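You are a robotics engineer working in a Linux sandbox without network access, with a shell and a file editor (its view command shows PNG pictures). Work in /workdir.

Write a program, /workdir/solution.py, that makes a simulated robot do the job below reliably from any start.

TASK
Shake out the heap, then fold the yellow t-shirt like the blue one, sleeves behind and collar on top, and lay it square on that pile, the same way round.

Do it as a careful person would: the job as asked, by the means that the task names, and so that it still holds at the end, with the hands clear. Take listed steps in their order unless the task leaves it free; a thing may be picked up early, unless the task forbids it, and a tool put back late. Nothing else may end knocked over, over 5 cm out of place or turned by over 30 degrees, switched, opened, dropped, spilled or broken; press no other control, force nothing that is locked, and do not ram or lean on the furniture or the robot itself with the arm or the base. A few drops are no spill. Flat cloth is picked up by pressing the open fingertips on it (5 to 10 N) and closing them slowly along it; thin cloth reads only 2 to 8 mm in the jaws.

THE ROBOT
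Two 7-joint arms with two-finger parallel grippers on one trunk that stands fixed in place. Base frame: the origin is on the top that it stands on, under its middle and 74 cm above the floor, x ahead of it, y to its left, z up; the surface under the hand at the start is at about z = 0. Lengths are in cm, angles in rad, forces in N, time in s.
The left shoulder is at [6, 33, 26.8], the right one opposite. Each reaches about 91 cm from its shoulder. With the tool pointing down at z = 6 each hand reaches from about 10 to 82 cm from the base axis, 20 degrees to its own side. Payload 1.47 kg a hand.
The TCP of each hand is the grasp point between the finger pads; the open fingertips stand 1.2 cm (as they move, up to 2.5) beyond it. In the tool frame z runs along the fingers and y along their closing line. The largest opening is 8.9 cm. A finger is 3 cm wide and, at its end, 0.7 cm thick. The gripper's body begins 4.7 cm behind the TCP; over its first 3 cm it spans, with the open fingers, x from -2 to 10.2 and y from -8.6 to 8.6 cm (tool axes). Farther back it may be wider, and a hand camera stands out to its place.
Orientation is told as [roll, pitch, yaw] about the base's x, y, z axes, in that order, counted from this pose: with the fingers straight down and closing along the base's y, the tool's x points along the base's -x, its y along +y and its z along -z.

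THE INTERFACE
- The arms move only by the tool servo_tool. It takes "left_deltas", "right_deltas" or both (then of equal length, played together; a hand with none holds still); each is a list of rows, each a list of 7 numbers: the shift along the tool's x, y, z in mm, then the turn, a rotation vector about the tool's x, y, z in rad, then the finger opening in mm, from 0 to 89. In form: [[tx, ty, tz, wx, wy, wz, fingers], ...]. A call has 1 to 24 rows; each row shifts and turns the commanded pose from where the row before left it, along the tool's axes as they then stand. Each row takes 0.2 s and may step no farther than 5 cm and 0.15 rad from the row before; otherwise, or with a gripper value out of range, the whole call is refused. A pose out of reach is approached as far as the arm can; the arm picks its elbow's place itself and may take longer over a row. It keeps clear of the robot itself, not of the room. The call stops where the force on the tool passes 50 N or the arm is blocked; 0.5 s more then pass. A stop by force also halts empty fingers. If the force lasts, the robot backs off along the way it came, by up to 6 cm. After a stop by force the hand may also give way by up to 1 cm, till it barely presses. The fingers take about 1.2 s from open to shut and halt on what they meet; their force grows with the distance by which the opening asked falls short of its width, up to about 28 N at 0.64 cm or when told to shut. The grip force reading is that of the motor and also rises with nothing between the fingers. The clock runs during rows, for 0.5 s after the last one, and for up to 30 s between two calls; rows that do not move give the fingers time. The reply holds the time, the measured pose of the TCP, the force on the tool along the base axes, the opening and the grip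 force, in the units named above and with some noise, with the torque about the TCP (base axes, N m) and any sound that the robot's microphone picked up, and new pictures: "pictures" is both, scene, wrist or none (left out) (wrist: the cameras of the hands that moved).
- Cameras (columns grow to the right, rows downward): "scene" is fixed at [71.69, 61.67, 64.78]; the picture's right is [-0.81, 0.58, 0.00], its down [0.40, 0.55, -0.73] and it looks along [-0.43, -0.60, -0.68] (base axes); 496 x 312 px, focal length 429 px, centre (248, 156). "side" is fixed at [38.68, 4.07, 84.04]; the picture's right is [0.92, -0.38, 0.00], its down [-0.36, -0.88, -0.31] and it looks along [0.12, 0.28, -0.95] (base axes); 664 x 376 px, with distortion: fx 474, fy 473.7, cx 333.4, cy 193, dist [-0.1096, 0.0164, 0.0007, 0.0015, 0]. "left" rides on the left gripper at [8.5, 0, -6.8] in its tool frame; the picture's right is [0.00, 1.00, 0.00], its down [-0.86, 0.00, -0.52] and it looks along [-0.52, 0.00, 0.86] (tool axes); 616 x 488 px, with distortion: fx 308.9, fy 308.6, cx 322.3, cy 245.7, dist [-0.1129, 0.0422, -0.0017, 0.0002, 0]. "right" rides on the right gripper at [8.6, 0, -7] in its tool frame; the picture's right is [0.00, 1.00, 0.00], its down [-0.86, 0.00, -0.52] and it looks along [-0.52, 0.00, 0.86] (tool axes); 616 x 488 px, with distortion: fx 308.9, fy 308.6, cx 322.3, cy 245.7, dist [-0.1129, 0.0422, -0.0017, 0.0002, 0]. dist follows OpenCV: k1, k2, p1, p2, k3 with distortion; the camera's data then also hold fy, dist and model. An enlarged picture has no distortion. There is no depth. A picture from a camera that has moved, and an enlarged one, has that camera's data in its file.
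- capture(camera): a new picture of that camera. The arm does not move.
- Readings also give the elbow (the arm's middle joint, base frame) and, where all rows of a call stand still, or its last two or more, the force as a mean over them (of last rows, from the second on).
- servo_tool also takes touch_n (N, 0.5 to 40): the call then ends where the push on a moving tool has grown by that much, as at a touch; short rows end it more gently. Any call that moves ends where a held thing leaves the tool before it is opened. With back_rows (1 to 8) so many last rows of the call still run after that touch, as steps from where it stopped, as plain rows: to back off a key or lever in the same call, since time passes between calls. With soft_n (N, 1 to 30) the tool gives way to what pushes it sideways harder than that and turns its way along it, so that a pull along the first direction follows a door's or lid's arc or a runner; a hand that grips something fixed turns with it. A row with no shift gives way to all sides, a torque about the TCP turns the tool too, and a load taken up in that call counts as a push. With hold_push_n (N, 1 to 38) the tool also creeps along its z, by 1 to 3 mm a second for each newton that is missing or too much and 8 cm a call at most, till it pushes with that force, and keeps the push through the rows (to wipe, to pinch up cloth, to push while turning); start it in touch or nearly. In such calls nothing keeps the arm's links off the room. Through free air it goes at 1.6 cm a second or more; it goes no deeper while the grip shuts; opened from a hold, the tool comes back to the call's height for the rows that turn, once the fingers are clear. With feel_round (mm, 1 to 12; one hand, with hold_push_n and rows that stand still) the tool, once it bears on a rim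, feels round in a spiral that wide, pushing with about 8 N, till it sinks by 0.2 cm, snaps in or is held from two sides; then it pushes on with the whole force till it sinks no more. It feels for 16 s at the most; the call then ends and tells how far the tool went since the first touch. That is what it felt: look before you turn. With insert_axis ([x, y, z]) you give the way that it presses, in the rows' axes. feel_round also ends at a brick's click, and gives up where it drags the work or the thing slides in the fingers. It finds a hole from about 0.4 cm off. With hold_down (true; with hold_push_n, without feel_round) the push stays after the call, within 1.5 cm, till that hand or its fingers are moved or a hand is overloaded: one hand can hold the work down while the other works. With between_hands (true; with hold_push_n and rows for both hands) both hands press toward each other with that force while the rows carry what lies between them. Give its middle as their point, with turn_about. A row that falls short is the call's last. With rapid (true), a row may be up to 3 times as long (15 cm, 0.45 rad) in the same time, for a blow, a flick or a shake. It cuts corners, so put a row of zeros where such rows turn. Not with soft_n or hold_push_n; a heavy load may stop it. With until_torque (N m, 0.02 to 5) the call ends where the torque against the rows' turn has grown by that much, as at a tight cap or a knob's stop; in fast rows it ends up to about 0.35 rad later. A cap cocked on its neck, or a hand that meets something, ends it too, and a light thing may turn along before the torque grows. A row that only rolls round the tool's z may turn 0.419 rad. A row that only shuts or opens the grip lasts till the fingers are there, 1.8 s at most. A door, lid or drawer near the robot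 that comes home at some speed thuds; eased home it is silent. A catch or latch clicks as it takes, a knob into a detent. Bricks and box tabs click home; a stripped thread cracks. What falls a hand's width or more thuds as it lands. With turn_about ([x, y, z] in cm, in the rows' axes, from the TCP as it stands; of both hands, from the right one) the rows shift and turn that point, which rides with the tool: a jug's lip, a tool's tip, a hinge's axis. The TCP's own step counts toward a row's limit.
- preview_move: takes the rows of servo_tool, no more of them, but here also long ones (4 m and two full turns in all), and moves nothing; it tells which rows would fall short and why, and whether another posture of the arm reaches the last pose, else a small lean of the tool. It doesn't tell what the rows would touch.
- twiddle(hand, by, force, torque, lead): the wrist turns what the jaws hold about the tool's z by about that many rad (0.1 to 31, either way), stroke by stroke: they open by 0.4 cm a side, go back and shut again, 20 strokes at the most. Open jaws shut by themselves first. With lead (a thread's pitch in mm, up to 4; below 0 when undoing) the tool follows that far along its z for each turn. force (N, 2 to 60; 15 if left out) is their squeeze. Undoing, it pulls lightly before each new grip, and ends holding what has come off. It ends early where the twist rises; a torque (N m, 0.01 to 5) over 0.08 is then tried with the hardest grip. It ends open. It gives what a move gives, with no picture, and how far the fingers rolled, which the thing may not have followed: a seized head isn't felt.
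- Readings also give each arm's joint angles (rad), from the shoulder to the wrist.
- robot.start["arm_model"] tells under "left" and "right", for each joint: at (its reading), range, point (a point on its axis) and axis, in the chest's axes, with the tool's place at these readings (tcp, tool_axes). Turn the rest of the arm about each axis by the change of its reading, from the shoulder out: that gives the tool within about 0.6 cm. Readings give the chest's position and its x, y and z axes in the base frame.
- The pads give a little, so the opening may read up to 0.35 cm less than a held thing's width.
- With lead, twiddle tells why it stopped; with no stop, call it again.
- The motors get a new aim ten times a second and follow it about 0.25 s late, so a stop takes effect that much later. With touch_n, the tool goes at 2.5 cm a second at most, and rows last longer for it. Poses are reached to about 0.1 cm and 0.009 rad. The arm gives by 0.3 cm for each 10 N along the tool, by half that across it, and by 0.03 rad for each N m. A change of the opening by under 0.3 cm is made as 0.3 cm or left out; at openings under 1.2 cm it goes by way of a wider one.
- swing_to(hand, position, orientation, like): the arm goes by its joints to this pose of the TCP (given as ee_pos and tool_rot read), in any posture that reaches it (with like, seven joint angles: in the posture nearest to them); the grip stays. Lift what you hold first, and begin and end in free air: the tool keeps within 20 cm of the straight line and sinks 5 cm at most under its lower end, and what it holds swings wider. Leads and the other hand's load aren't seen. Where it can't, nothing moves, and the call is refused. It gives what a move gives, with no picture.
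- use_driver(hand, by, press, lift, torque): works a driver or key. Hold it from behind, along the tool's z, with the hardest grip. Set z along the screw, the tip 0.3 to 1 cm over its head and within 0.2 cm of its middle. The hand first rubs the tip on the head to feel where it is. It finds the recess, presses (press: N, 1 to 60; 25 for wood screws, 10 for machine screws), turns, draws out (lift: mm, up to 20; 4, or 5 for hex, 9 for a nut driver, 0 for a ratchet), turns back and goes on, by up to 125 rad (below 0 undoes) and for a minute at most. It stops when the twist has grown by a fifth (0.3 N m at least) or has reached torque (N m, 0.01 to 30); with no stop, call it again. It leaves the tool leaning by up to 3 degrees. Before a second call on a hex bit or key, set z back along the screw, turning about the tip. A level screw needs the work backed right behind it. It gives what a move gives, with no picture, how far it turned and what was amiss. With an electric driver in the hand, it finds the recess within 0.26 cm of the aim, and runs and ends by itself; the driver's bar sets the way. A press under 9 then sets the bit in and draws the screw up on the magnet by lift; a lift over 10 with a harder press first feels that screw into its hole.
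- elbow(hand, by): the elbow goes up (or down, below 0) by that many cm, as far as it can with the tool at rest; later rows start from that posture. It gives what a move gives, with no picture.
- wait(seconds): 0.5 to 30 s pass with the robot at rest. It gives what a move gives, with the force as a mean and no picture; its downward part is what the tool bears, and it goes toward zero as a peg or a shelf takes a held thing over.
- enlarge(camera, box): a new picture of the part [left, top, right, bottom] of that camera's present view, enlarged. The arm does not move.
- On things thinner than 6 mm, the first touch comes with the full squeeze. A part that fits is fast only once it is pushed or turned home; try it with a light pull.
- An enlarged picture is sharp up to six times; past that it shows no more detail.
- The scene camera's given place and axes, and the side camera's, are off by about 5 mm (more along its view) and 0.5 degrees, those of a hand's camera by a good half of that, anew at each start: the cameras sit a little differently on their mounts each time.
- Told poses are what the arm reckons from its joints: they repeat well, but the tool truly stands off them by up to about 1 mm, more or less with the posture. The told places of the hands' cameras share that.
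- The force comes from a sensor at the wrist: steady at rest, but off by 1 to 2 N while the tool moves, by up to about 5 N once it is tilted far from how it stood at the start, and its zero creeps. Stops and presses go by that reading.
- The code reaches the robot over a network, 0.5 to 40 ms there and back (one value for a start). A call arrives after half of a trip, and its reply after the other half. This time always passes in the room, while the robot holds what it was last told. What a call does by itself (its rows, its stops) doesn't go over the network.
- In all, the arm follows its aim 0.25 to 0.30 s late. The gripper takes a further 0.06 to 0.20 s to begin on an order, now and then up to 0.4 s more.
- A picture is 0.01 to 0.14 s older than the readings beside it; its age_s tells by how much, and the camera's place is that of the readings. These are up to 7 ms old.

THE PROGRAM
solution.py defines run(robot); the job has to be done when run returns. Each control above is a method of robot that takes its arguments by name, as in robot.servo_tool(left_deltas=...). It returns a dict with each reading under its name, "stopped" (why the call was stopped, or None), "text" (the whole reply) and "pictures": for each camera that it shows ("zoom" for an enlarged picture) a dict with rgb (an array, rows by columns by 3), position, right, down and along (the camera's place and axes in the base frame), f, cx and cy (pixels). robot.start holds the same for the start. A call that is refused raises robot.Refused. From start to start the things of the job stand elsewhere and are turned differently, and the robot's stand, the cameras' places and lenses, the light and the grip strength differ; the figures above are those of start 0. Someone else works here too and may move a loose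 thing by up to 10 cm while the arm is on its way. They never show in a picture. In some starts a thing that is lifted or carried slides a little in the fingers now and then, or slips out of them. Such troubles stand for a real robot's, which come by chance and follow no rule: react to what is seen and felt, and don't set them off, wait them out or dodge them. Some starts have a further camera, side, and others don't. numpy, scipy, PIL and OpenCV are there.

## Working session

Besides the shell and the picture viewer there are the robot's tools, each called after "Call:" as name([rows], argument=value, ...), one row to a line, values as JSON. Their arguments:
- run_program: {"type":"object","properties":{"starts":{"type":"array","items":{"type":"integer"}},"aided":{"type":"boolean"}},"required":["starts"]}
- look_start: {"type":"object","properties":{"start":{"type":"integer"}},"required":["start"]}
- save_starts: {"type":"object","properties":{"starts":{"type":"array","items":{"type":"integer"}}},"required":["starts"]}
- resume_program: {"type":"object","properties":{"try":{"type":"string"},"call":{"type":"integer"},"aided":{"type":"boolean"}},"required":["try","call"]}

Start 0 reads:
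t: 0.0
left_ee_pos: [38.27, 37.26, 29.51]
left_tool_rot: [0.0, 0.0, -0.002]
left_contact_force: [0.0, 0.0, 0.0]
left_torque: [0.0, 0.0, 0.0]
left_width: 8.87
left_grasp_force: 0.1
left_joint angles: [1.114, -0.946, -0.824, 2.285, -0.639, 1.602, -2.616]
left_elbow: [-0.1, 54.11, 46.9]
right_ee_pos: [51.09, 4.37, 26.84]
right_tool_rot: [-0.001, 0.0, 0.0]
right_contact_force: [0.0, 0.0, 0.0]
right_torque: [0.0, 0.0, 0.0]
right_width: 8.87
right_grasp_force: 0.1
right_joint angles: [0.511, 0.393, 0.232, 1.421, -0.091, 1.339, -2.393]
right_elbow: [19.3, -24.08, 51.9]
chest position: [0.01, 0.0, 26.79]
chest axes: [[1.0, -0.0004, 0.0], [0.0004, 1.0, 0.0], [0.0, 0.0, 1.0]]
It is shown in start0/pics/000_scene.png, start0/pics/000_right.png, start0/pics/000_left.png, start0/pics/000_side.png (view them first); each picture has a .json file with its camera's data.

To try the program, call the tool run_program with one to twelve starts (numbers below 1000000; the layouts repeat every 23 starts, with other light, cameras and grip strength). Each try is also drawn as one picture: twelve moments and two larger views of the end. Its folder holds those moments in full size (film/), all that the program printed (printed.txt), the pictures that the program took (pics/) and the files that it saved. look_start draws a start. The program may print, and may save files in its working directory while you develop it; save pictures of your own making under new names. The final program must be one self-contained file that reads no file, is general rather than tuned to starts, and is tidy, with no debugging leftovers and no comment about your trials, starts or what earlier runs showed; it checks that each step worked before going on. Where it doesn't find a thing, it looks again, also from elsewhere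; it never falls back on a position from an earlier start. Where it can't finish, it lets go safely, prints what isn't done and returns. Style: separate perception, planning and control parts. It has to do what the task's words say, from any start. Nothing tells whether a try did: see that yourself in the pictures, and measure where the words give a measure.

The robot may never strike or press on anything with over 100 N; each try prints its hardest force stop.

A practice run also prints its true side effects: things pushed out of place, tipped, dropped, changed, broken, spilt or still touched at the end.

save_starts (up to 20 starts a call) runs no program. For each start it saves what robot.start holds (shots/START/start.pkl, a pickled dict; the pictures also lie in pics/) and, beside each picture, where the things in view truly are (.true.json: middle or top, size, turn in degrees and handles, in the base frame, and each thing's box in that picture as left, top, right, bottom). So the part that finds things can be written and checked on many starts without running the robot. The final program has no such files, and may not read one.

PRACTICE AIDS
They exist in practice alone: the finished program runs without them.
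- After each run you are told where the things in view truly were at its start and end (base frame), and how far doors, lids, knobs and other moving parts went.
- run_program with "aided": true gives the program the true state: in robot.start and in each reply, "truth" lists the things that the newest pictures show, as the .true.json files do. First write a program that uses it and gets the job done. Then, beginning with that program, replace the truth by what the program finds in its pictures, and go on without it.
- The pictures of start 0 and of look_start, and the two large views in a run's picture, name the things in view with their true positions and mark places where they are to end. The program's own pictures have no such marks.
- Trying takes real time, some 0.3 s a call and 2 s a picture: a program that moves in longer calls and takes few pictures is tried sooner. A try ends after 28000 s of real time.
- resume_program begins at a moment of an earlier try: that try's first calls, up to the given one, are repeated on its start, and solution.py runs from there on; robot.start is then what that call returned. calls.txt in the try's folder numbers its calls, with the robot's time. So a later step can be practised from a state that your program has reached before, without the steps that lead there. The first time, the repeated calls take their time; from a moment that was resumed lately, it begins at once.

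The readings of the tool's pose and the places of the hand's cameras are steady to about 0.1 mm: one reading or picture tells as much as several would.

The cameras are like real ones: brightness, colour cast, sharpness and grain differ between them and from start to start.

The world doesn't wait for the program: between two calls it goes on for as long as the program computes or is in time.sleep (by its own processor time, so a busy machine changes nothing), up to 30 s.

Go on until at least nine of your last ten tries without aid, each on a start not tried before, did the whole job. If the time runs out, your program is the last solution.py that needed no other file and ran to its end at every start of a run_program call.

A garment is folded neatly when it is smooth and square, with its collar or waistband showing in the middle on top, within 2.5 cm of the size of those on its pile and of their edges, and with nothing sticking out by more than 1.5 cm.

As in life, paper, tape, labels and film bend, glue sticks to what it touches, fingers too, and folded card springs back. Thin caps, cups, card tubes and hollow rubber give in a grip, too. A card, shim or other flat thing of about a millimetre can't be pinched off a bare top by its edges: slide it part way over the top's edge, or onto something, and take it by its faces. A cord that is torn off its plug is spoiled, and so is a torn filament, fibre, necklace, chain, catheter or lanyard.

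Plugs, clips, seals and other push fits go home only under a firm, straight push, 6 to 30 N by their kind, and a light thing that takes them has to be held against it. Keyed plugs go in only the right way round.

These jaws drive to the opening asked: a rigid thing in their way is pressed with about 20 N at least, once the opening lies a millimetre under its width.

```bash
cd /workdir; ls -laR . | head -50; cat start0/pics/*.json; nproc; free -g; python3 -c "import sys; print(sys.version)"; pip list 2>/dev/null
```

```text
.:
total 16
drwxr-xr-x  4 agent agent 4096 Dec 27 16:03 .
drwxr-xr-x 22 root  root  4096 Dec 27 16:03 ..
drwxr-xr-x  2 agent agent 4096 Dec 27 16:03 pics
drwxr-xr-x  3 agent agent 4096 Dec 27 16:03 start0

./pics:
total 8
drwxr-xr-x 2 agent agent 4096 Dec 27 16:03 .
drwxr-xr-x 4 agent agent 4096 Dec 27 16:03 ..

./start0:
total 12
drwxr-xr-x 3 agent agent 4096 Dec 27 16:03 .
drwxr-xr-x 4 agent agent 4096 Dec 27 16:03 ..
drwxr-xr-x 2 agent agent 4096 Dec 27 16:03 pics

./start0/pics:
total 1352
drwxr-xr-x 2 agent agent   4096 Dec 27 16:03 .
drwxr-xr-x 3 agent agent   4096 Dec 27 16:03 ..
-rw-r--r-- 1 agent agent    273 Jan  1  1970 000_left.json
-rw-r--r-- 1 agent agent 345432 Jan  1  1970 000_left.png
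-rw-r--r-- 1 agent agent    270 Jan  1  1970 000_right.json
-rw-r--r-- 1 agent agent 424098 Jan  1  1970 000_right.png
-rw-r--r-- 1 agent agent    194 Jan  1  1970 000_scene.json
-rw-r--r-- 1 agent agent 214103 Jan  1  1970 000_scene.png
-rw-r--r-- 1 agent agent    270 Jan  1  1970 000_side.json
-rw-r--r-- 1 agent agent 367125 Jan  1  1970 000_side.png
{"position": [29.69, 37.37, 36.25], "right": [0.0029, 1.0, -0.0004], "down": [0.8558, -0.0023, 0.5173], "along": [0.5173, -0.0018, -0.8558], "f": 308.9, "cx": 322.3, "cy": 245.7, "fy": 308.6, "dist": [-0.1129, 0.0422, -0.0017, 0.0002, 0], "model": "radial", "age_s": 0.035}{"position": [42.5, 4.41, 33.85], "right": [0.0026, 1.0, -0.001], "down": [0.8563, -0.0017, 0.5164], "along": [0.5164, -0.0022, -0.8563], "f": 308.9, "cx": 322.3, "cy": 245.7, "fy": 308.6, "dist": [-0.1129, 0.0422, -0.0017, 0.0002, 0], "model": "radial", "age_s": 0.024}{"position": [71.69, 61.67, 64.78], "right": [-0.8118, 0.584, 0.0], "down": [0.3964, 0.5511, -0.7343], "along": [-0.4288, -0.5961, -0.6789], "f": 428.6, "cx": 248.0, "cy": 156.0, "age_s": 0.074}{"position": [38.68, 4.07, 84.04], "right": [0.9238, -0.383, 0.0], "down": [-0.3646, -0.8794, -0.3062], "along": [0.1173, 0.2828, -0.952], "f": 474.0, "cx": 333.4, "cy": 193.0, "fy": 473.7, "dist": [-0.1096, 0.0164, 0.0007, 0.0015, 0], "model": "radial", "age_s": 0.093}2
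               total        used        free      shared  buff/cache   available
Mem:               3           0           3           0           0           3
Swap:              0           0           0
3.13.15 (main, Aug  5 2026, 12:25:43) [GCC 15.3.0]
```

View /workdir/start0/pics/000_scene.png

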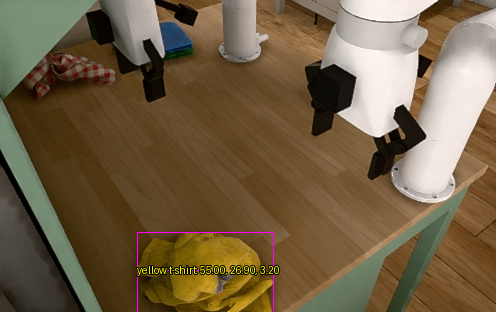

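View /workdir/start0/pics/000_right.png

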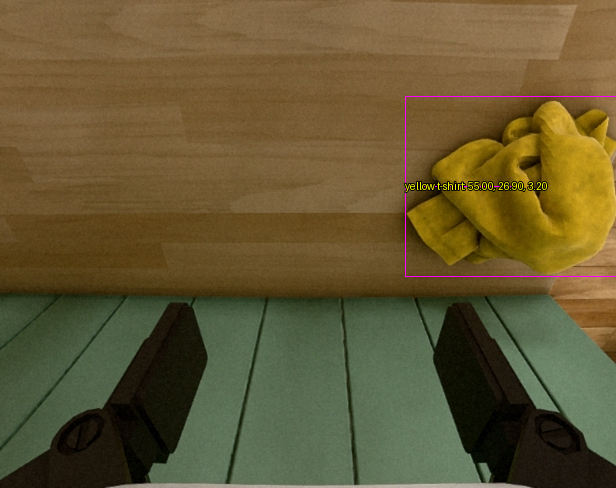

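View /workdir/start0/pics/000_left.png

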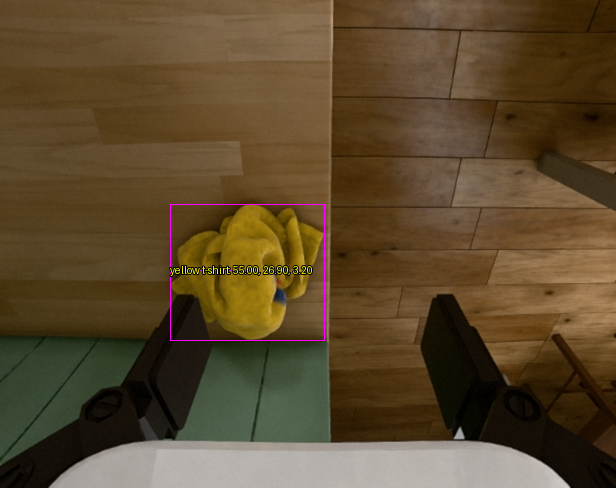

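View /workdir/start0/pics/000_side.png

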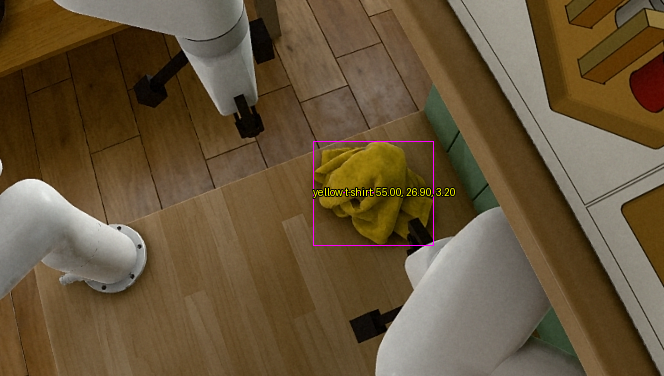

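Call:
save_starts(starts=[0,1,2,3,4,5,6,7,8,9,10,11])

```text
shots/0: start.pkl, pics/000_scene.true.json, pics/000_right.true.json, pics/000_left.true.json, pics/000_side.true.json
shots/1: start.pkl, pics/000_scene.true.json, pics/000_right.true.json, pics/000_left.true.json, pics/000_side.true.json
shots/2: start.pkl, pics/000_scene.true.json, pics/000_right.true.json, pics/000_left.true.json, pics/000_side.true.json
shots/3: start.pkl, pics/000_scene.true.json, pics/000_right.true.json, pics/000_left.true.json, pics/000_side.true.json
shots/4: start.pkl, pics/000_scene.true.json, pics/000_right.true.json, pics/000_left.true.json, pics/000_side.true.json
shots/5: start.pkl, pics/000_scene.true.json, pics/000_right.true.json, pics/000_left.true.json, pics/000_side.true.json
shots/6: start.pkl, pics/000_scene.true.json, pics/000_right.true.json, pics/000_left.true.json, pics/000_side.true.json
shots/7: start.pkl, pics/000_scene.true.json, pics/000_right.true.json, pics/000_left.true.json, pics/000_side.true.json
shots/8: start.pkl, pics/000_scene.true.json, pics/000_right.true.json, pics/000_left.true.json, pics/000_side.true.json
shots/9: start.pkl, pics/000_scene.true.json, pics/000_right.true.json, pics/000_left.true.json, pics/000_side.true.json
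shots/10: start.pkl, pics/000_scene.true.json, pics/000_right.true.json, pics/000_left.true.json, pics/000_side.true.json
shots/11: start.pkl, pics/000_scene.true.json, pics/000_right.true.json, pics/000_left.true.json, pics/000_side.true.json
```

```bash
cd /workdir; python3 -c "
import numpy, scipy, cv2, PIL
print(numpy.__version__, scipy.__version__, cv2.__version__, PIL.__version__)
import importlib
for m in ['matplotlib','sklearn','skimage','torch','numba','mujoco']:
    try:
        importlib.import_module(m); print(m,'ok')
    except Exception as e: print(m,'no')
"; which gcc g++ cc clang
```

```text
2.3.5 1.16.1 4.12.0 12.3.0
matplotlib no
sklearn no
skimage no
torch no
numba no
mujoco okwhich: no gcc in (/usr/local/sbin:/usr/local/bin:/usr/sbin:/usr/bin:/sbin:/bin)
which: no g++ in (/usr/local/sbin:/usr/local/bin:/usr/sbin:/usr/bin:/sbin:/bin)
which: no cc in (/usr/local/sbin:/usr/local/bin:/usr/sbin:/usr/bin:/sbin:/bin)
which: no clang in (/usr/local/sbin:/usr/local/bin:/usr/sbin:/usr/bin:/sbin:/bin)
```

```bash
cd /workdir; for i in 0 1 2 3; do for f in shots/$i/pics/*.true.json; do echo $f; cat $f; echo; done; done; python3 -c "
import pickle
d=pickle.load(open('shots/0/start.pkl','rb'))
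for k,v in d.items():
    if k=='pictures':
        for c,p in v.items(): print(c,{kk:(vv if kk!='rgb' else vv.shape) for kk,vv in p.items()})
    else: print(k,':',v)
"
```

```text
shots/0/pics/000_left.true.json
{"time_s": 0.0, "things": [{"name": "yellow t-shirt", "centre": [55.0, 26.9, 3.2], "corners": [[57.9, 14.4, 0.8], [64.2, 21.0, 0.2], [49.6, 37.8, 0.3], [45.9, 33.4, 0.4]], "top_z": 11.1, "own_corners": [[47.2, 27.6, 0.1], [54.4, 27.3, 0.1], [58.4, 16.3, 0.1], [50.8, 35.3, 0.1]], "lies_open": 0.2, "neck": [63.0, 23.3, 0.5], "box": [170, 204, 324, 340]}]}
shots/0/pics/000_right.true.json
{"time_s": 0.0, "things": [{"name": "yellow t-shirt", "centre": [55.0, 26.9, 3.2], "corners": [[57.9, 14.4, 0.8], [64.2, 21.0, 0.2], [49.6, 37.8, 0.3], [45.9, 33.4, 0.4]], "top_z": 11.1, "own_corners": [[47.2, 27.6, 0.1], [54.4, 27.3, 0.1], [58.4, 16.3, 0.1], [50.8, 35.3, 0.1]], "lies_open": 0.2, "neck": [63.0, 23.3, 0.5], "box": [405, 96, 619, 276]}]}
shots/0/pics/000_scene.true.json
{"time_s": 0.0, "things": [{"name": "yellow t-shirt", "centre": [55.0, 26.9, 3.2], "corners": [[57.9, 14.4, 0.8], [64.2, 21.0, 0.2], [49.6, 37.8, 0.3], [45.9, 33.4, 0.4]], "top_z": 11.1, "own_corners": [[47.2, 27.6, 0.1], [54.4, 27.3, 0.1], [58.4, 16.3, 0.1], [50.8, 35.3, 0.1]], "lies_open": 0.2, "neck": [63.0, 23.3, 0.5], "box": [137, 232, 273, 312]}]}
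shots/0/pics/000_side.true.json
{"time_s": 0.0, "things": [{"name": "yellow t-shirt", "centre": [55.0, 26.9, 3.2], "corners": [[57.9, 14.4, 0.8], [64.2, 21.0, 0.2], [49.6, 37.8, 0.3], [45.9, 33.4, 0.4]], "top_z": 11.1, "own_corners": [[47.2, 27.6, 0.1], [54.4, 27.3, 0.1], [58.4, 16.3, 0.1], [50.8, 35.3, 0.1]], "lies_open": 0.2, "neck": [63.0, 23.3, 0.5], "box": [313, 141, 433, 245]}]}
shots/1/pics/000_left.true.json
{"time_s": 0.0, "things": [{"name": "yellow t-shirt", "centre": [50.1, 25.8, 3.2], "corners": [[57.8, 15.6, 0.8], [60.9, 24.1, 0.2], [40.7, 33.6, 0.3], [39.1, 28.1, 0.4]], "top_z": 11.1, "own_corners": [[42.6, 23.3, 0.1], [49.4, 25.9, 0.1], [57.5, 17.5, 0.1], [42.9, 31.8, 0.1]], "lies_open": 0.21, "neck": [58.8, 25.7, 0.5], "box": [159, 138, 288, 289]}]}
shots/1/pics/000_right.true.json
{"time_s": 0.0, "things": [{"name": "yellow t-shirt", "centre": [50.1, 25.8, 3.2], "corners": [[57.8, 15.6, 0.8], [60.9, 24.1, 0.2], [40.7, 33.6, 0.3], [39.1, 28.1, 0.4]], "top_z": 11.1, "own_corners": [[42.6, 23.3, 0.1], [49.4, 25.9, 0.1], [57.5, 17.5, 0.1], [42.9, 31.8, 0.1]], "lies_open": 0.21, "neck": [58.8, 25.7, 0.5], "box": [474, 29, 652, 240]}]}
shots/1/pics/000_scene.true.json
{"time_s": 0.0, "things": [{"name": "yellow t-shirt", "centre": [50.1, 25.8, 3.2], "corners": [[57.8, 15.6, 0.8], [60.9, 24.1, 0.2], [40.7, 33.6, 0.3], [39.1, 28.1, 0.4]], "top_z": 11.1, "own_corners": [[42.6, 23.3, 0.1], [49.4, 25.9, 0.1], [57.5, 17.5, 0.1], [42.9, 31.8, 0.1]], "lies_open": 0.21, "neck": [58.8, 25.7, 0.5], "box": [175, 215, 267, 312]}]}
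shots/1/pics/000_side.true.json
{"time_s": 0.0, "things": [{"name": "yellow t-shirt", "centre": [50.1, 25.8, 3.2], "corners": [[57.8, 15.6, 0.8], [60.9, 24.1, 0.2], [40.7, 33.6, 0.3], [39.1, 28.1, 0.4]], "top_z": 11.1, "own_corners": [[42.6, 23.3, 0.1], [49.4, 25.9, 0.1], [57.5, 17.5, 0.1], [42.9, 31.8, 0.1]], "lies_open": 0.21, "neck": [58.8, 25.7, 0.5], "box": [279, 174, 372, 243]}]}
shots/2/pics/000_left.true.json
{"time_s": 0.0, "things": [{"name": "yellow t-shirt", "centre": [58.9, 17.8, 3.2], "corners": [[67.2, 8.1, 0.8], [69.7, 16.8, 0.2], [49.0, 24.9, 0.4], [47.7, 19.3, 0.4]], "top_z": 11.1, "own_corners": [[51.5, 14.8, 0.1], [58.1, 17.9, 0.1], [66.7, 10.0, 0.1], [51.2, 23.3, 0.1]], "lies_open": 0.21, "neck": [67.6, 18.3, 0.5], "box": [100, 167, 225, 314]}]}
shots/2/pics/000_right.true.json
{"time_s": 0.0, "things": [{"name": "yellow t-shirt", "centre": [58.9, 17.8, 3.2], "corners": [[67.2, 8.1, 0.8], [69.7, 16.8, 0.2], [49.0, 24.9, 0.4], [47.7, 19.3, 0.4]], "top_z": 11.1, "own_corners": [[51.5, 14.8, 0.1], [58.1, 17.9, 0.1], [66.7, 10.0, 0.1], [51.2, 23.3, 0.1]], "lies_open": 0.21, "neck": [67.6, 18.3, 0.5], "box": [358, 196, 479, 322]}]}
shots/2/pics/000_scene.true.json
{"time_s": 0.0, "things": [{"name": "yellow t-shirt", "centre": [58.9, 17.8, 3.2], "corners": [[67.2, 8.1, 0.8], [69.7, 16.8, 0.2], [49.0, 24.9, 0.4], [47.7, 19.3, 0.4]], "top_z": 11.1, "own_corners": [[51.5, 14.8, 0.1], [58.1, 17.9, 0.1], [66.7, 10.0, 0.1], [51.2, 23.3, 0.1]], "lies_open": 0.21, "neck": [67.6, 18.3, 0.5], "box": [116, 220, 241, 307]}]}
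shots/2/pics/000_side.true.json
{"time_s": 0.0, "things": [{"name": "yellow t-shirt", "centre": [58.9, 17.8, 3.2], "corners": [[67.2, 8.1, 0.8], [69.7, 16.8, 0.2], [49.0, 24.9, 0.4], [47.7, 19.3, 0.4]], "top_z": 11.1, "own_corners": [[51.5, 14.8, 0.1], [58.1, 17.9, 0.1], [66.7, 10.0, 0.1], [51.2, 23.3, 0.1]], "lies_open": 0.21, "neck": [67.6, 18.3, 0.5], "box": [307, 136, 387, 204]}]}
shots/3/pics/000_left.true.json
{"time_s": 0.0, "things": [{"name": "yellow t-shirt", "centre": [59.3, 19.9, 3.2], "corners": [[59.7, 7.2, 0.8], [67.1, 12.4, 0.2], [56.1, 31.7, 0.3], [51.6, 28.2, 0.4]], "top_z": 11.1, "own_corners": [[51.7, 22.3, 0.1], [58.8, 20.5, 0.1], [60.5, 9.0, 0.1], [56.8, 29.1, 0.1]], "lies_open": 0.21, "neck": [66.4, 14.9, 0.5], "box": [180, 245, 321, 355]}]}
shots/3/pics/000_right.true.json
{"time_s": 0.0, "things": [{"name": "yellow t-shirt", "centre": [59.3, 19.9, 3.2], "corners": [[59.7, 7.2, 0.8], [67.1, 12.4, 0.2], [56.1, 31.7, 0.3], [51.6, 28.2, 0.4]], "top_z": 11.1, "own_corners": [[51.7, 22.3, 0.1], [58.8, 20.5, 0.1], [60.5, 9.0, 0.1], [56.8, 29.1, 0.1]], "lies_open": 0.21, "neck": [66.4, 14.9, 0.5], "box": [382, 128, 575, 287]}]}
shots/3/pics/000_scene.true.json
{"time_s": 0.0, "things": [{"name": "yellow t-shirt", "centre": [59.3, 19.9, 3.2], "corners": [[59.7, 7.2, 0.8], [67.1, 12.4, 0.2], [56.1, 31.7, 0.3], [51.6, 28.2, 0.4]], "top_z": 11.1, "own_corners": [[51.7, 22.3, 0.1], [58.8, 20.5, 0.1], [60.5, 9.0, 0.1], [56.8, 29.1, 0.1]], "lies_open": 0.21, "neck": [66.4, 14.9, 0.5], "box": [114, 202, 226, 303]}]}
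shots/3/pics/000_side.true.json
{"time_s": 0.0, "things": [{"name": "yellow t-shirt", "centre": [59.3, 19.9, 3.2], "corners": [[59.7, 7.2, 0.8], [67.1, 12.4, 0.2], [56.1, 31.7, 0.3], [51.6, 28.2, 0.4]], "top_z": 11.1, "own_corners": [[51.7, 22.3, 0.1], [58.8, 20.5, 0.1], [60.5, 9.0, 0.1], [56.8, 29.1, 0.1]], "lies_open": 0.21, "neck": [66.4, 14.9, 0.5], "box": [337, 185, 443, 287]}]}
stopped : None
text : t: 0.0
left_ee_pos: [38.27, 37.26, 29.51]
left_tool_rot: [0.0, 0.0, -0.002]
left_contact_force: [0.0, 0.0, 0.0]
left_torque: [0.0, 0.0, 0.0]
left_width: 8.87
left_grasp_force: 0.1
left_joint angles: [1.114, -0.946, -0.824, 2.285, -0.639, 1.602, -2.616]
left_elbow: [-0.1, 54.11, 46.9]
right_ee_pos: [51.09, 4.37, 26.84]
right_tool_rot: [-0.001, 0.0, 0.0]
right_contact_force: [0.0, 0.0, 0.0]
right_torque: [0.0, 0.0, 0.0]
right_width: 8.87
right_grasp_force: 0.1
right_joint angles: [0.511, 0.393, 0.232, 1.421, -0.091, 1.339, -2.393]
right_elbow: [19.3, -24.08, 51.9]
chest position: [0.01, 0.0, 26.79]
chest axes: [[1.0, -0.0004, 0.0], [0.0004, 1.0, 0.0], [0.0, 0.0, 1.0]]
t : 0.0
left_ee_pos : [38.27, 37.26, 29.51]
left_tool_rot : [0.0, 0.0, -0.002]
left_contact_force : [0.0, 0.0, 0.0]
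left_torque : [0.0, 0.0, 0.0]
left_width : 8.87
left_grasp_force : 0.1
left_joint angles : [1.114, -0.946, -0.824, 2.285, -0.639, 1.602, -2.616]
left_elbow : [-0.1, 54.11, 46.9]
right_ee_pos : [51.09, 4.37, 26.84]
right_tool_rot : [-0.001, 0.0, 0.0]
right_contact_force : [0.0, 0.0, 0.0]
right_torque : [0.0, 0.0, 0.0]
right_width : 8.87
right_grasp_force : 0.1
right_joint angles : [0.511, 0.393, 0.232, 1.421, -0.091, 1.339, -2.393]
right_elbow : [19.3, -24.08, 51.9]
chest position : [0.01, 0.0, 26.79]
chest axes : [[1.0, -0.0004, 0.0], [0.0004, 1.0, 0.0], [0.0, 0.0, 1.0]]
scene {'position': array([71.69, 61.67, 64.78]), 'right': array([-0.8118,  0.584 ,  0.    ]), 'down': array([ 0.3964,  0.5511, -0.7343]), 'along': array([-0.4288, -0.5961, -0.6789]), 'f': 428.6, 'cx': 248.0, 'cy': 156.0, 'age_s': 0.074, 'rgb': (312, 496, 3)}
right {'position': array([42.5 ,  4.41, 33.85]), 'right': array([ 0.0026,  1.    , -0.001 ]), 'down': array([ 0.8563, -0.0017,  0.5164]), 'along': array([ 0.5164, -0.0022, -0.8563]), 'f': 308.9, 'cx': 322.3, 'cy': 245.7, 'fy': 308.6, 'dist': array([-0.1129,  0.0422, -0.0017,  0.0002,  0.    ]), 'model': 'radial', 'age_s': 0.024, 'rgb': (488, 616, 3)}
left {'position': array([29.69, 37.37, 36.25]), 'right': array([ 2.9e-03,  1.0e+00, -4.0e-04]), 'down': array([ 0.8558, -0.0023,  0.5173]), 'along': array([ 0.5173, -0.0018, -0.8558]), 'f': 308.9, 'cx': 322.3, 'cy': 245.7, 'fy': 308.6, 'dist': array([-0.1129,  0.0422, -0.0017,  0.0002,  0.    ]), 'model': 'radial', 'age_s': 0.035, 'rgb': (488, 616, 3)}
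side {'position': array([38.68,  4.07, 84.04]), 'right': array([ 0.9238, -0.383 ,  0.    ]), 'down': array([-0.3646, -0.8794, -0.3062]), 'along': array([ 0.1173,  0.2828, -0.952 ]), 'f': 474.0, 'cx': 333.4, 'cy': 193.0, 'fy': 473.7, 'dist': array([-0.1096,  0.0164,  0.0007,  0.0015,  0.    ]), 'model': 'radial', 'age_s': 0.093, 'rgb': (376, 664, 3)}
arm_model : {'left': {'at': [1.11422, -0.9451, -0.82467, 2.28446, -0.63827, 1.60291, -2.61712], 'range': [[-3.05433, 3.05433], [-2.02458, 2.05949], [-3.05433, 3.05433], [-0.05236, 3.15905], [-3.05433, 3.05433], [-1.65806, 3.10669], [-3.05433, 3.05433]], 'point': [[6.0, 33.0, 0.0], [6.0, 33.0, 0.0], [-4.47, 54.32, 17.16], [-0.09, 54.14, 20.05], [31.66, 41.07, 27.39], [31.66, 41.07, 27.39], [38.24, 37.26, 17.69]], 'axis': [[0.0, 0.0, -1.0], [0.8975, 0.4409, 0.0], [0.3574, -0.7275, -0.5856], [0.4196, 0.6853, -0.5952], [-0.8647, 0.5012, -0.0326], [0.5015, 0.8652, 0.0004], [-0.0005, -0.0002, 1.0]], 'slides': [False, False, False, False, False, False, False], 'tcp': [38.25, 37.26, 2.71], 'tool_axes': [[-1.0, 0.0007, -0.0005], [0.0007, 1.0, 0.0002], [0.0005, 0.0002, -1.0]]}, 'right': {'at': [0.51156, 0.39305, 0.23283, 1.42052, -0.09111, 1.33919, -2.39302], 'range': [[-3.05433, 3.05433], [-2.02458, 2.05949], [-3.05433, 3.05433], [-0.05236, 3.15905], [-3.05433, 3.05433], [-1.65806, 3.10669], [-3.05433, 3.05433]], 'point': [[6.0, -33.0, 0.0], [6.0, -33.0, 0.0], [15.79, -27.51, 27.07], [19.31, -24.14, 25.11], [45.52, -0.77, 24.74], [45.52, -0.77, 24.74], [51.08, 4.39, 15.03]], 'axis': [[0.0, 0.0, 1.0], [-0.4895, 0.872, 0.0], [0.334, 0.1875, 0.9237], [-0.6622, 0.7441, 0.0884], [0.7132, 0.662, -0.2303], [-0.6804, 0.7329, -0.0002], [-0.0004, -0.0006, -1.0]], 'slides': [False, False, False, False, False, False, False], 'tcp': [51.08, 4.38,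 0.05], 'tool_axes': [[-1.0, 0.0004, 0.0004], [0.0004, 1.0, -0.0006], [-0.0004, -0.0006, -1.0]]}}
```

Call:
save_starts(starts=[12,13,14,15,16,17,18,19,20,21,22])

```text
shots/12: start.pkl, pics/000_scene.true.json, pics/000_right.true.json, pics/000_left.true.json, pics/000_side.true.json
shots/13: start.pkl, pics/000_scene.true.json, pics/000_right.true.json, pics/000_left.true.json, pics/000_side.true.json
shots/14: start.pkl, pics/000_scene.true.json, pics/000_right.true.json, pics/000_left.true.json, pics/000_side.true.json
shots/15: start.pkl, pics/000_scene.true.json, pics/000_right.true.json, pics/000_left.true.json, pics/000_side.true.json
shots/16: start.pkl, pics/000_scene.true.json, pics/000_right.true.json, pics/000_left.true.json, pics/000_side.true.json
shots/17: start.pkl, pics/000_scene.true.json, pics/000_right.true.json, pics/000_left.true.json, pics/000_side.true.json
shots/18: start.pkl, pics/000_scene.true.json, pics/000_right.true.json, pics/000_left.true.json, pics/000_side.true.json
shots/19: start.pkl, pics/000_scene.true.json, pics/000_right.true.json, pics/000_left.true.json, pics/000_side.true.json
shots/20: start.pkl, pics/000_scene.true.json, pics/000_right.true.json, pics/000_left.true.json, pics/000_side.true.json
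shots/21: start.pkl, pics/000_scene.true.json, pics/000_right.true.json, pics/000_left.true.json, pics/000_side.true.json
shots/22: start.pkl, pics/000_scene.true.json, pics/000_right.true.json, pics/000_left.true.json, pics/000_side.true.json
```

```bash
cd /workdir; mkdir -p dev view; cat > dev/mont.py <<'E'
import pickle, numpy as np, cv2, json
from PIL import Image
for cam,name in (('scene','m_scene'),('side','m_side')):
    ims=[]
    for i in range(23):
        d=pickle.load(open(f'shots/{i}/start.pkl','rb'))
        p=d['pictures'].get(cam)
        im=np.zeros((312,496,3),np.uint8) if p is None else cv2.resize(np.ascontiguousarray(p['rgb']),(496,312))
        cv2.putText(im,str(i),(5,25),0,0.9,(255,0,255),2)
        ims.append(im)
    ims.append(np.zeros_like(ims[0]))
    for k in range(2):
        s=ims[k*12:k*12+12]
        Image.fromarray(np.vstack([np.hstack(s[r*3:r*3+3]) for r in range(4)])).save(f'view/{name}{k}.png')
for i in range(23):
    d=pickle.load(open(f'shots/{i}/start.pkl','rb'))
    t=json.load(open(f'shots/{i}/pics/000_scene.true.json'))
    print(i,d['left_ee_pos'],d['right_ee_pos'],list(d['pictures']),d['pictures']['scene']['position'],d['pictures']['scene']['along'],[(x['name'],x['centre'],x['top_z'],x['lies_open']) for x in t['things']])
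E
python3 dev/mont.py
```

```text
0 [38.27, 37.26, 29.51] [51.09, 4.37, 26.84] ['scene', 'right', 'left', 'side'] [71.69 61.67 64.78] [-0.4288 -0.5961 -0.6789] [('yellow t-shirt', [55.0, 26.9, 3.2], 11.1, 0.2)]
1 [39.5, 39.57, 33.16] [51.79, -3.16, 26.85] ['scene', 'right', 'left', 'side'] [-5.29 50.95 56.81] [ 0.7662 -0.4298 -0.4776] [('yellow t-shirt', [50.1, 25.8, 3.2], 11.1, 0.21)]
2 [45.13, 40.66, 30.66] [39.17, 1.31, 34.9] ['scene', 'right', 'left', 'side'] [65.16 61.   74.63] [-0.3093 -0.6177 -0.723 ] [('yellow t-shirt', [58.9, 17.8, 3.2], 11.1, 0.21)]
3 [33.81, 31.66, 34.44] [52.33, -0.48, 29.05] ['scene', 'right', 'left', 'side'] [61.38 56.16 74.59] [-0.2931 -0.5321 -0.7944] [('yellow t-shirt', [59.3, 19.9, 3.2], 11.1, 0.21)]
4 [44.47, 46.11, 29.86] [46.15, 3.14, 27.83] ['scene', 'right', 'left', 'side'] [71.86 72.95 66.3 ] [-0.3456 -0.647  -0.6796] [('yellow t-shirt', [65.7, 32.2, 3.2], 11.1, 0.21)]
5 [39.56, 44.27, 35.43] [46.24, -2.45, 30.27] ['scene', 'right', 'left', 'side'] [104.82  97.87  77.85] [-0.5434 -0.6425 -0.5403] [('yellow t-shirt', [64.4, 26.9, 3.2], 11.1, 0.21)]
6 [37.11, 52.25, 31.75] [45.48, 8.58, 29.67] ['scene', 'right', 'left', 'side'] [58.49 74.42 76.27] [-0.2241 -0.5866 -0.7782] [('yellow t-shirt', [61.7, 38.1, 3.2], 11.1, 0.2)]
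7 [36.49, 37.11, 34.77] [39.02, 3.08, 30.04] ['scene', 'right', 'left', 'side'] [69.02 57.33 73.14] [-0.4158 -0.5066 -0.7553] [('yellow t-shirt', [58.0, 17.6, 3.2], 11.1, 0.21)]
8 [35.35, 54.2, 37.26] [46.29, 0.97, 31.26] ['scene', 'right', 'left', 'side'] [76.58 79.91 70.17] [-0.4739 -0.5973 -0.647 ] [('yellow t-shirt', [58.5, 34.7, 3.2], 11.1, 0.21)]
9 [34.99, 30.38, 33.93] [50.59, 1.46, 29.49] ['scene', 'right', 'left', 'side'] [73.42 60.84 61.53] [-0.4553 -0.6254 -0.6337] [('yellow t-shirt', [54.8, 16.7, 3.2], 11.1, 0.2)]
10 [40.44, 49.32, 29.03] [31.93, 2.67, 36.91] ['scene', 'right', 'left', 'side'] [71.57 88.14 56.64] [-0.3824 -0.8162 -0.4332] [('yellow t-shirt', [59.6, 22.4, 3.2], 11.1, 0.2)]
11 [40.46, 34.85, 29.72] [38.95, -3.72, 28.34] ['scene', 'right', 'left', 'side'] [60.08 58.72 69.91] [-0.244  -0.6304 -0.737 ] [('yellow t-shirt', [49.8, 25.9, 3.2], 11.1, 0.2)]
12 [43.69, 40.25, 31.63] [46.03, 4.74, 27.22] ['scene', 'right', 'left', 'side'] [ 4.15 43.03 63.52] [ 0.7342 -0.3802 -0.5624] [('yellow t-shirt', [63.8, 24.7, 3.2], 11.1, 0.21)]
13 [35.1, 36.48, 32.85] [38.96, 3.85, 29.66] ['scene', 'right', 'left', 'side'] [79.53 92.01 88.82] [-0.3437 -0.6645 -0.6636] [('yellow t-shirt', [56.2, 25.0, 3.2], 11.1, 0.21)]
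14 [37.03, 44.6, 35.77] [39.15, 1.3, 33.77] ['scene', 'right', 'left', 'side'] [83.88 75.14 56.18] [-0.5862 -0.6119 -0.531 ] [('yellow t-shirt', [59.1, 36.2, 3.2], 11.1, 0.21)]
15 [38.63, 47.06, 28.3] [39.08, -2.11, 32.64] ['scene', 'right', 'left', 'side'] [76.9  99.07 90.58] [-0.323  -0.7214 -0.6126] [('yellow t-shirt', [60.5, 18.3, 3.2], 11.1, 0.21)]
16 [39.87, 51.45, 27.04] [46.12, 2.88, 34.04] ['scene', 'right', 'left', 'side'] [69.93 72.91 73.42] [-0.3693 -0.6313 -0.682 ] [('yellow t-shirt', [55.8, 25.2, 3.2], 11.1, 0.2)]
17 [41.63, 44.73, 36.4] [39.07, 2.26, 37.16] ['scene', 'right', 'left', 'side'] [73.12 74.72 70.21] [-0.3819 -0.6615 -0.6454] [('yellow t-shirt', [64.9, 31.2, 3.2], 11.1, 0.2)]
18 [42.13, 46.12, 32.18] [39.1, 1.36, 33.64] ['scene', 'right', 'left', 'side'] [ 5.98 69.8  57.2 ] [ 0.5785 -0.6785 -0.4527] [('yellow t-shirt', [60.6, 26.0, 3.2], 11.1, 0.21)]
19 [37.97, 51.58, 34.43] [38.83, 5.19, 28.97] ['scene', 'right', 'left', 'side'] [ 73.16  87.52 109.24] [-0.2782 -0.5521 -0.786 ] [('yellow t-shirt', [55.7, 32.2, 3.2], 11.1, 0.21)]
20 [41.64, 48.7, 30.42] [38.89, 4.59, 36.47] ['scene', 'right', 'left', 'side'] [-3.18 58.54 60.9 ] [ 0.721  -0.4784 -0.5013] [('yellow t-shirt', [54.1, 29.6, 3.2], 11.1, 0.21)]
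21 [38.86, 42.84, 28.95] [39.04, -3.1, 33.7] ['scene', 'right', 'left', 'side'] [76.66 74.44 56.37] [-0.4953 -0.7002 -0.5142] [('yellow t-shirt', [59.0, 26.4, 3.2], 11.1, 0.2)]
22 [34.2, 38.21, 35.37] [46.18, 3.26, 27.77] ['scene', 'right', 'left', 'side'] [ 50.46 -37.43  63.92] [-0.0034  0.8466 -0.5322] [('yellow t-shirt', [66.1, 27.8, 3.2], 11.1, 0.21)]
```

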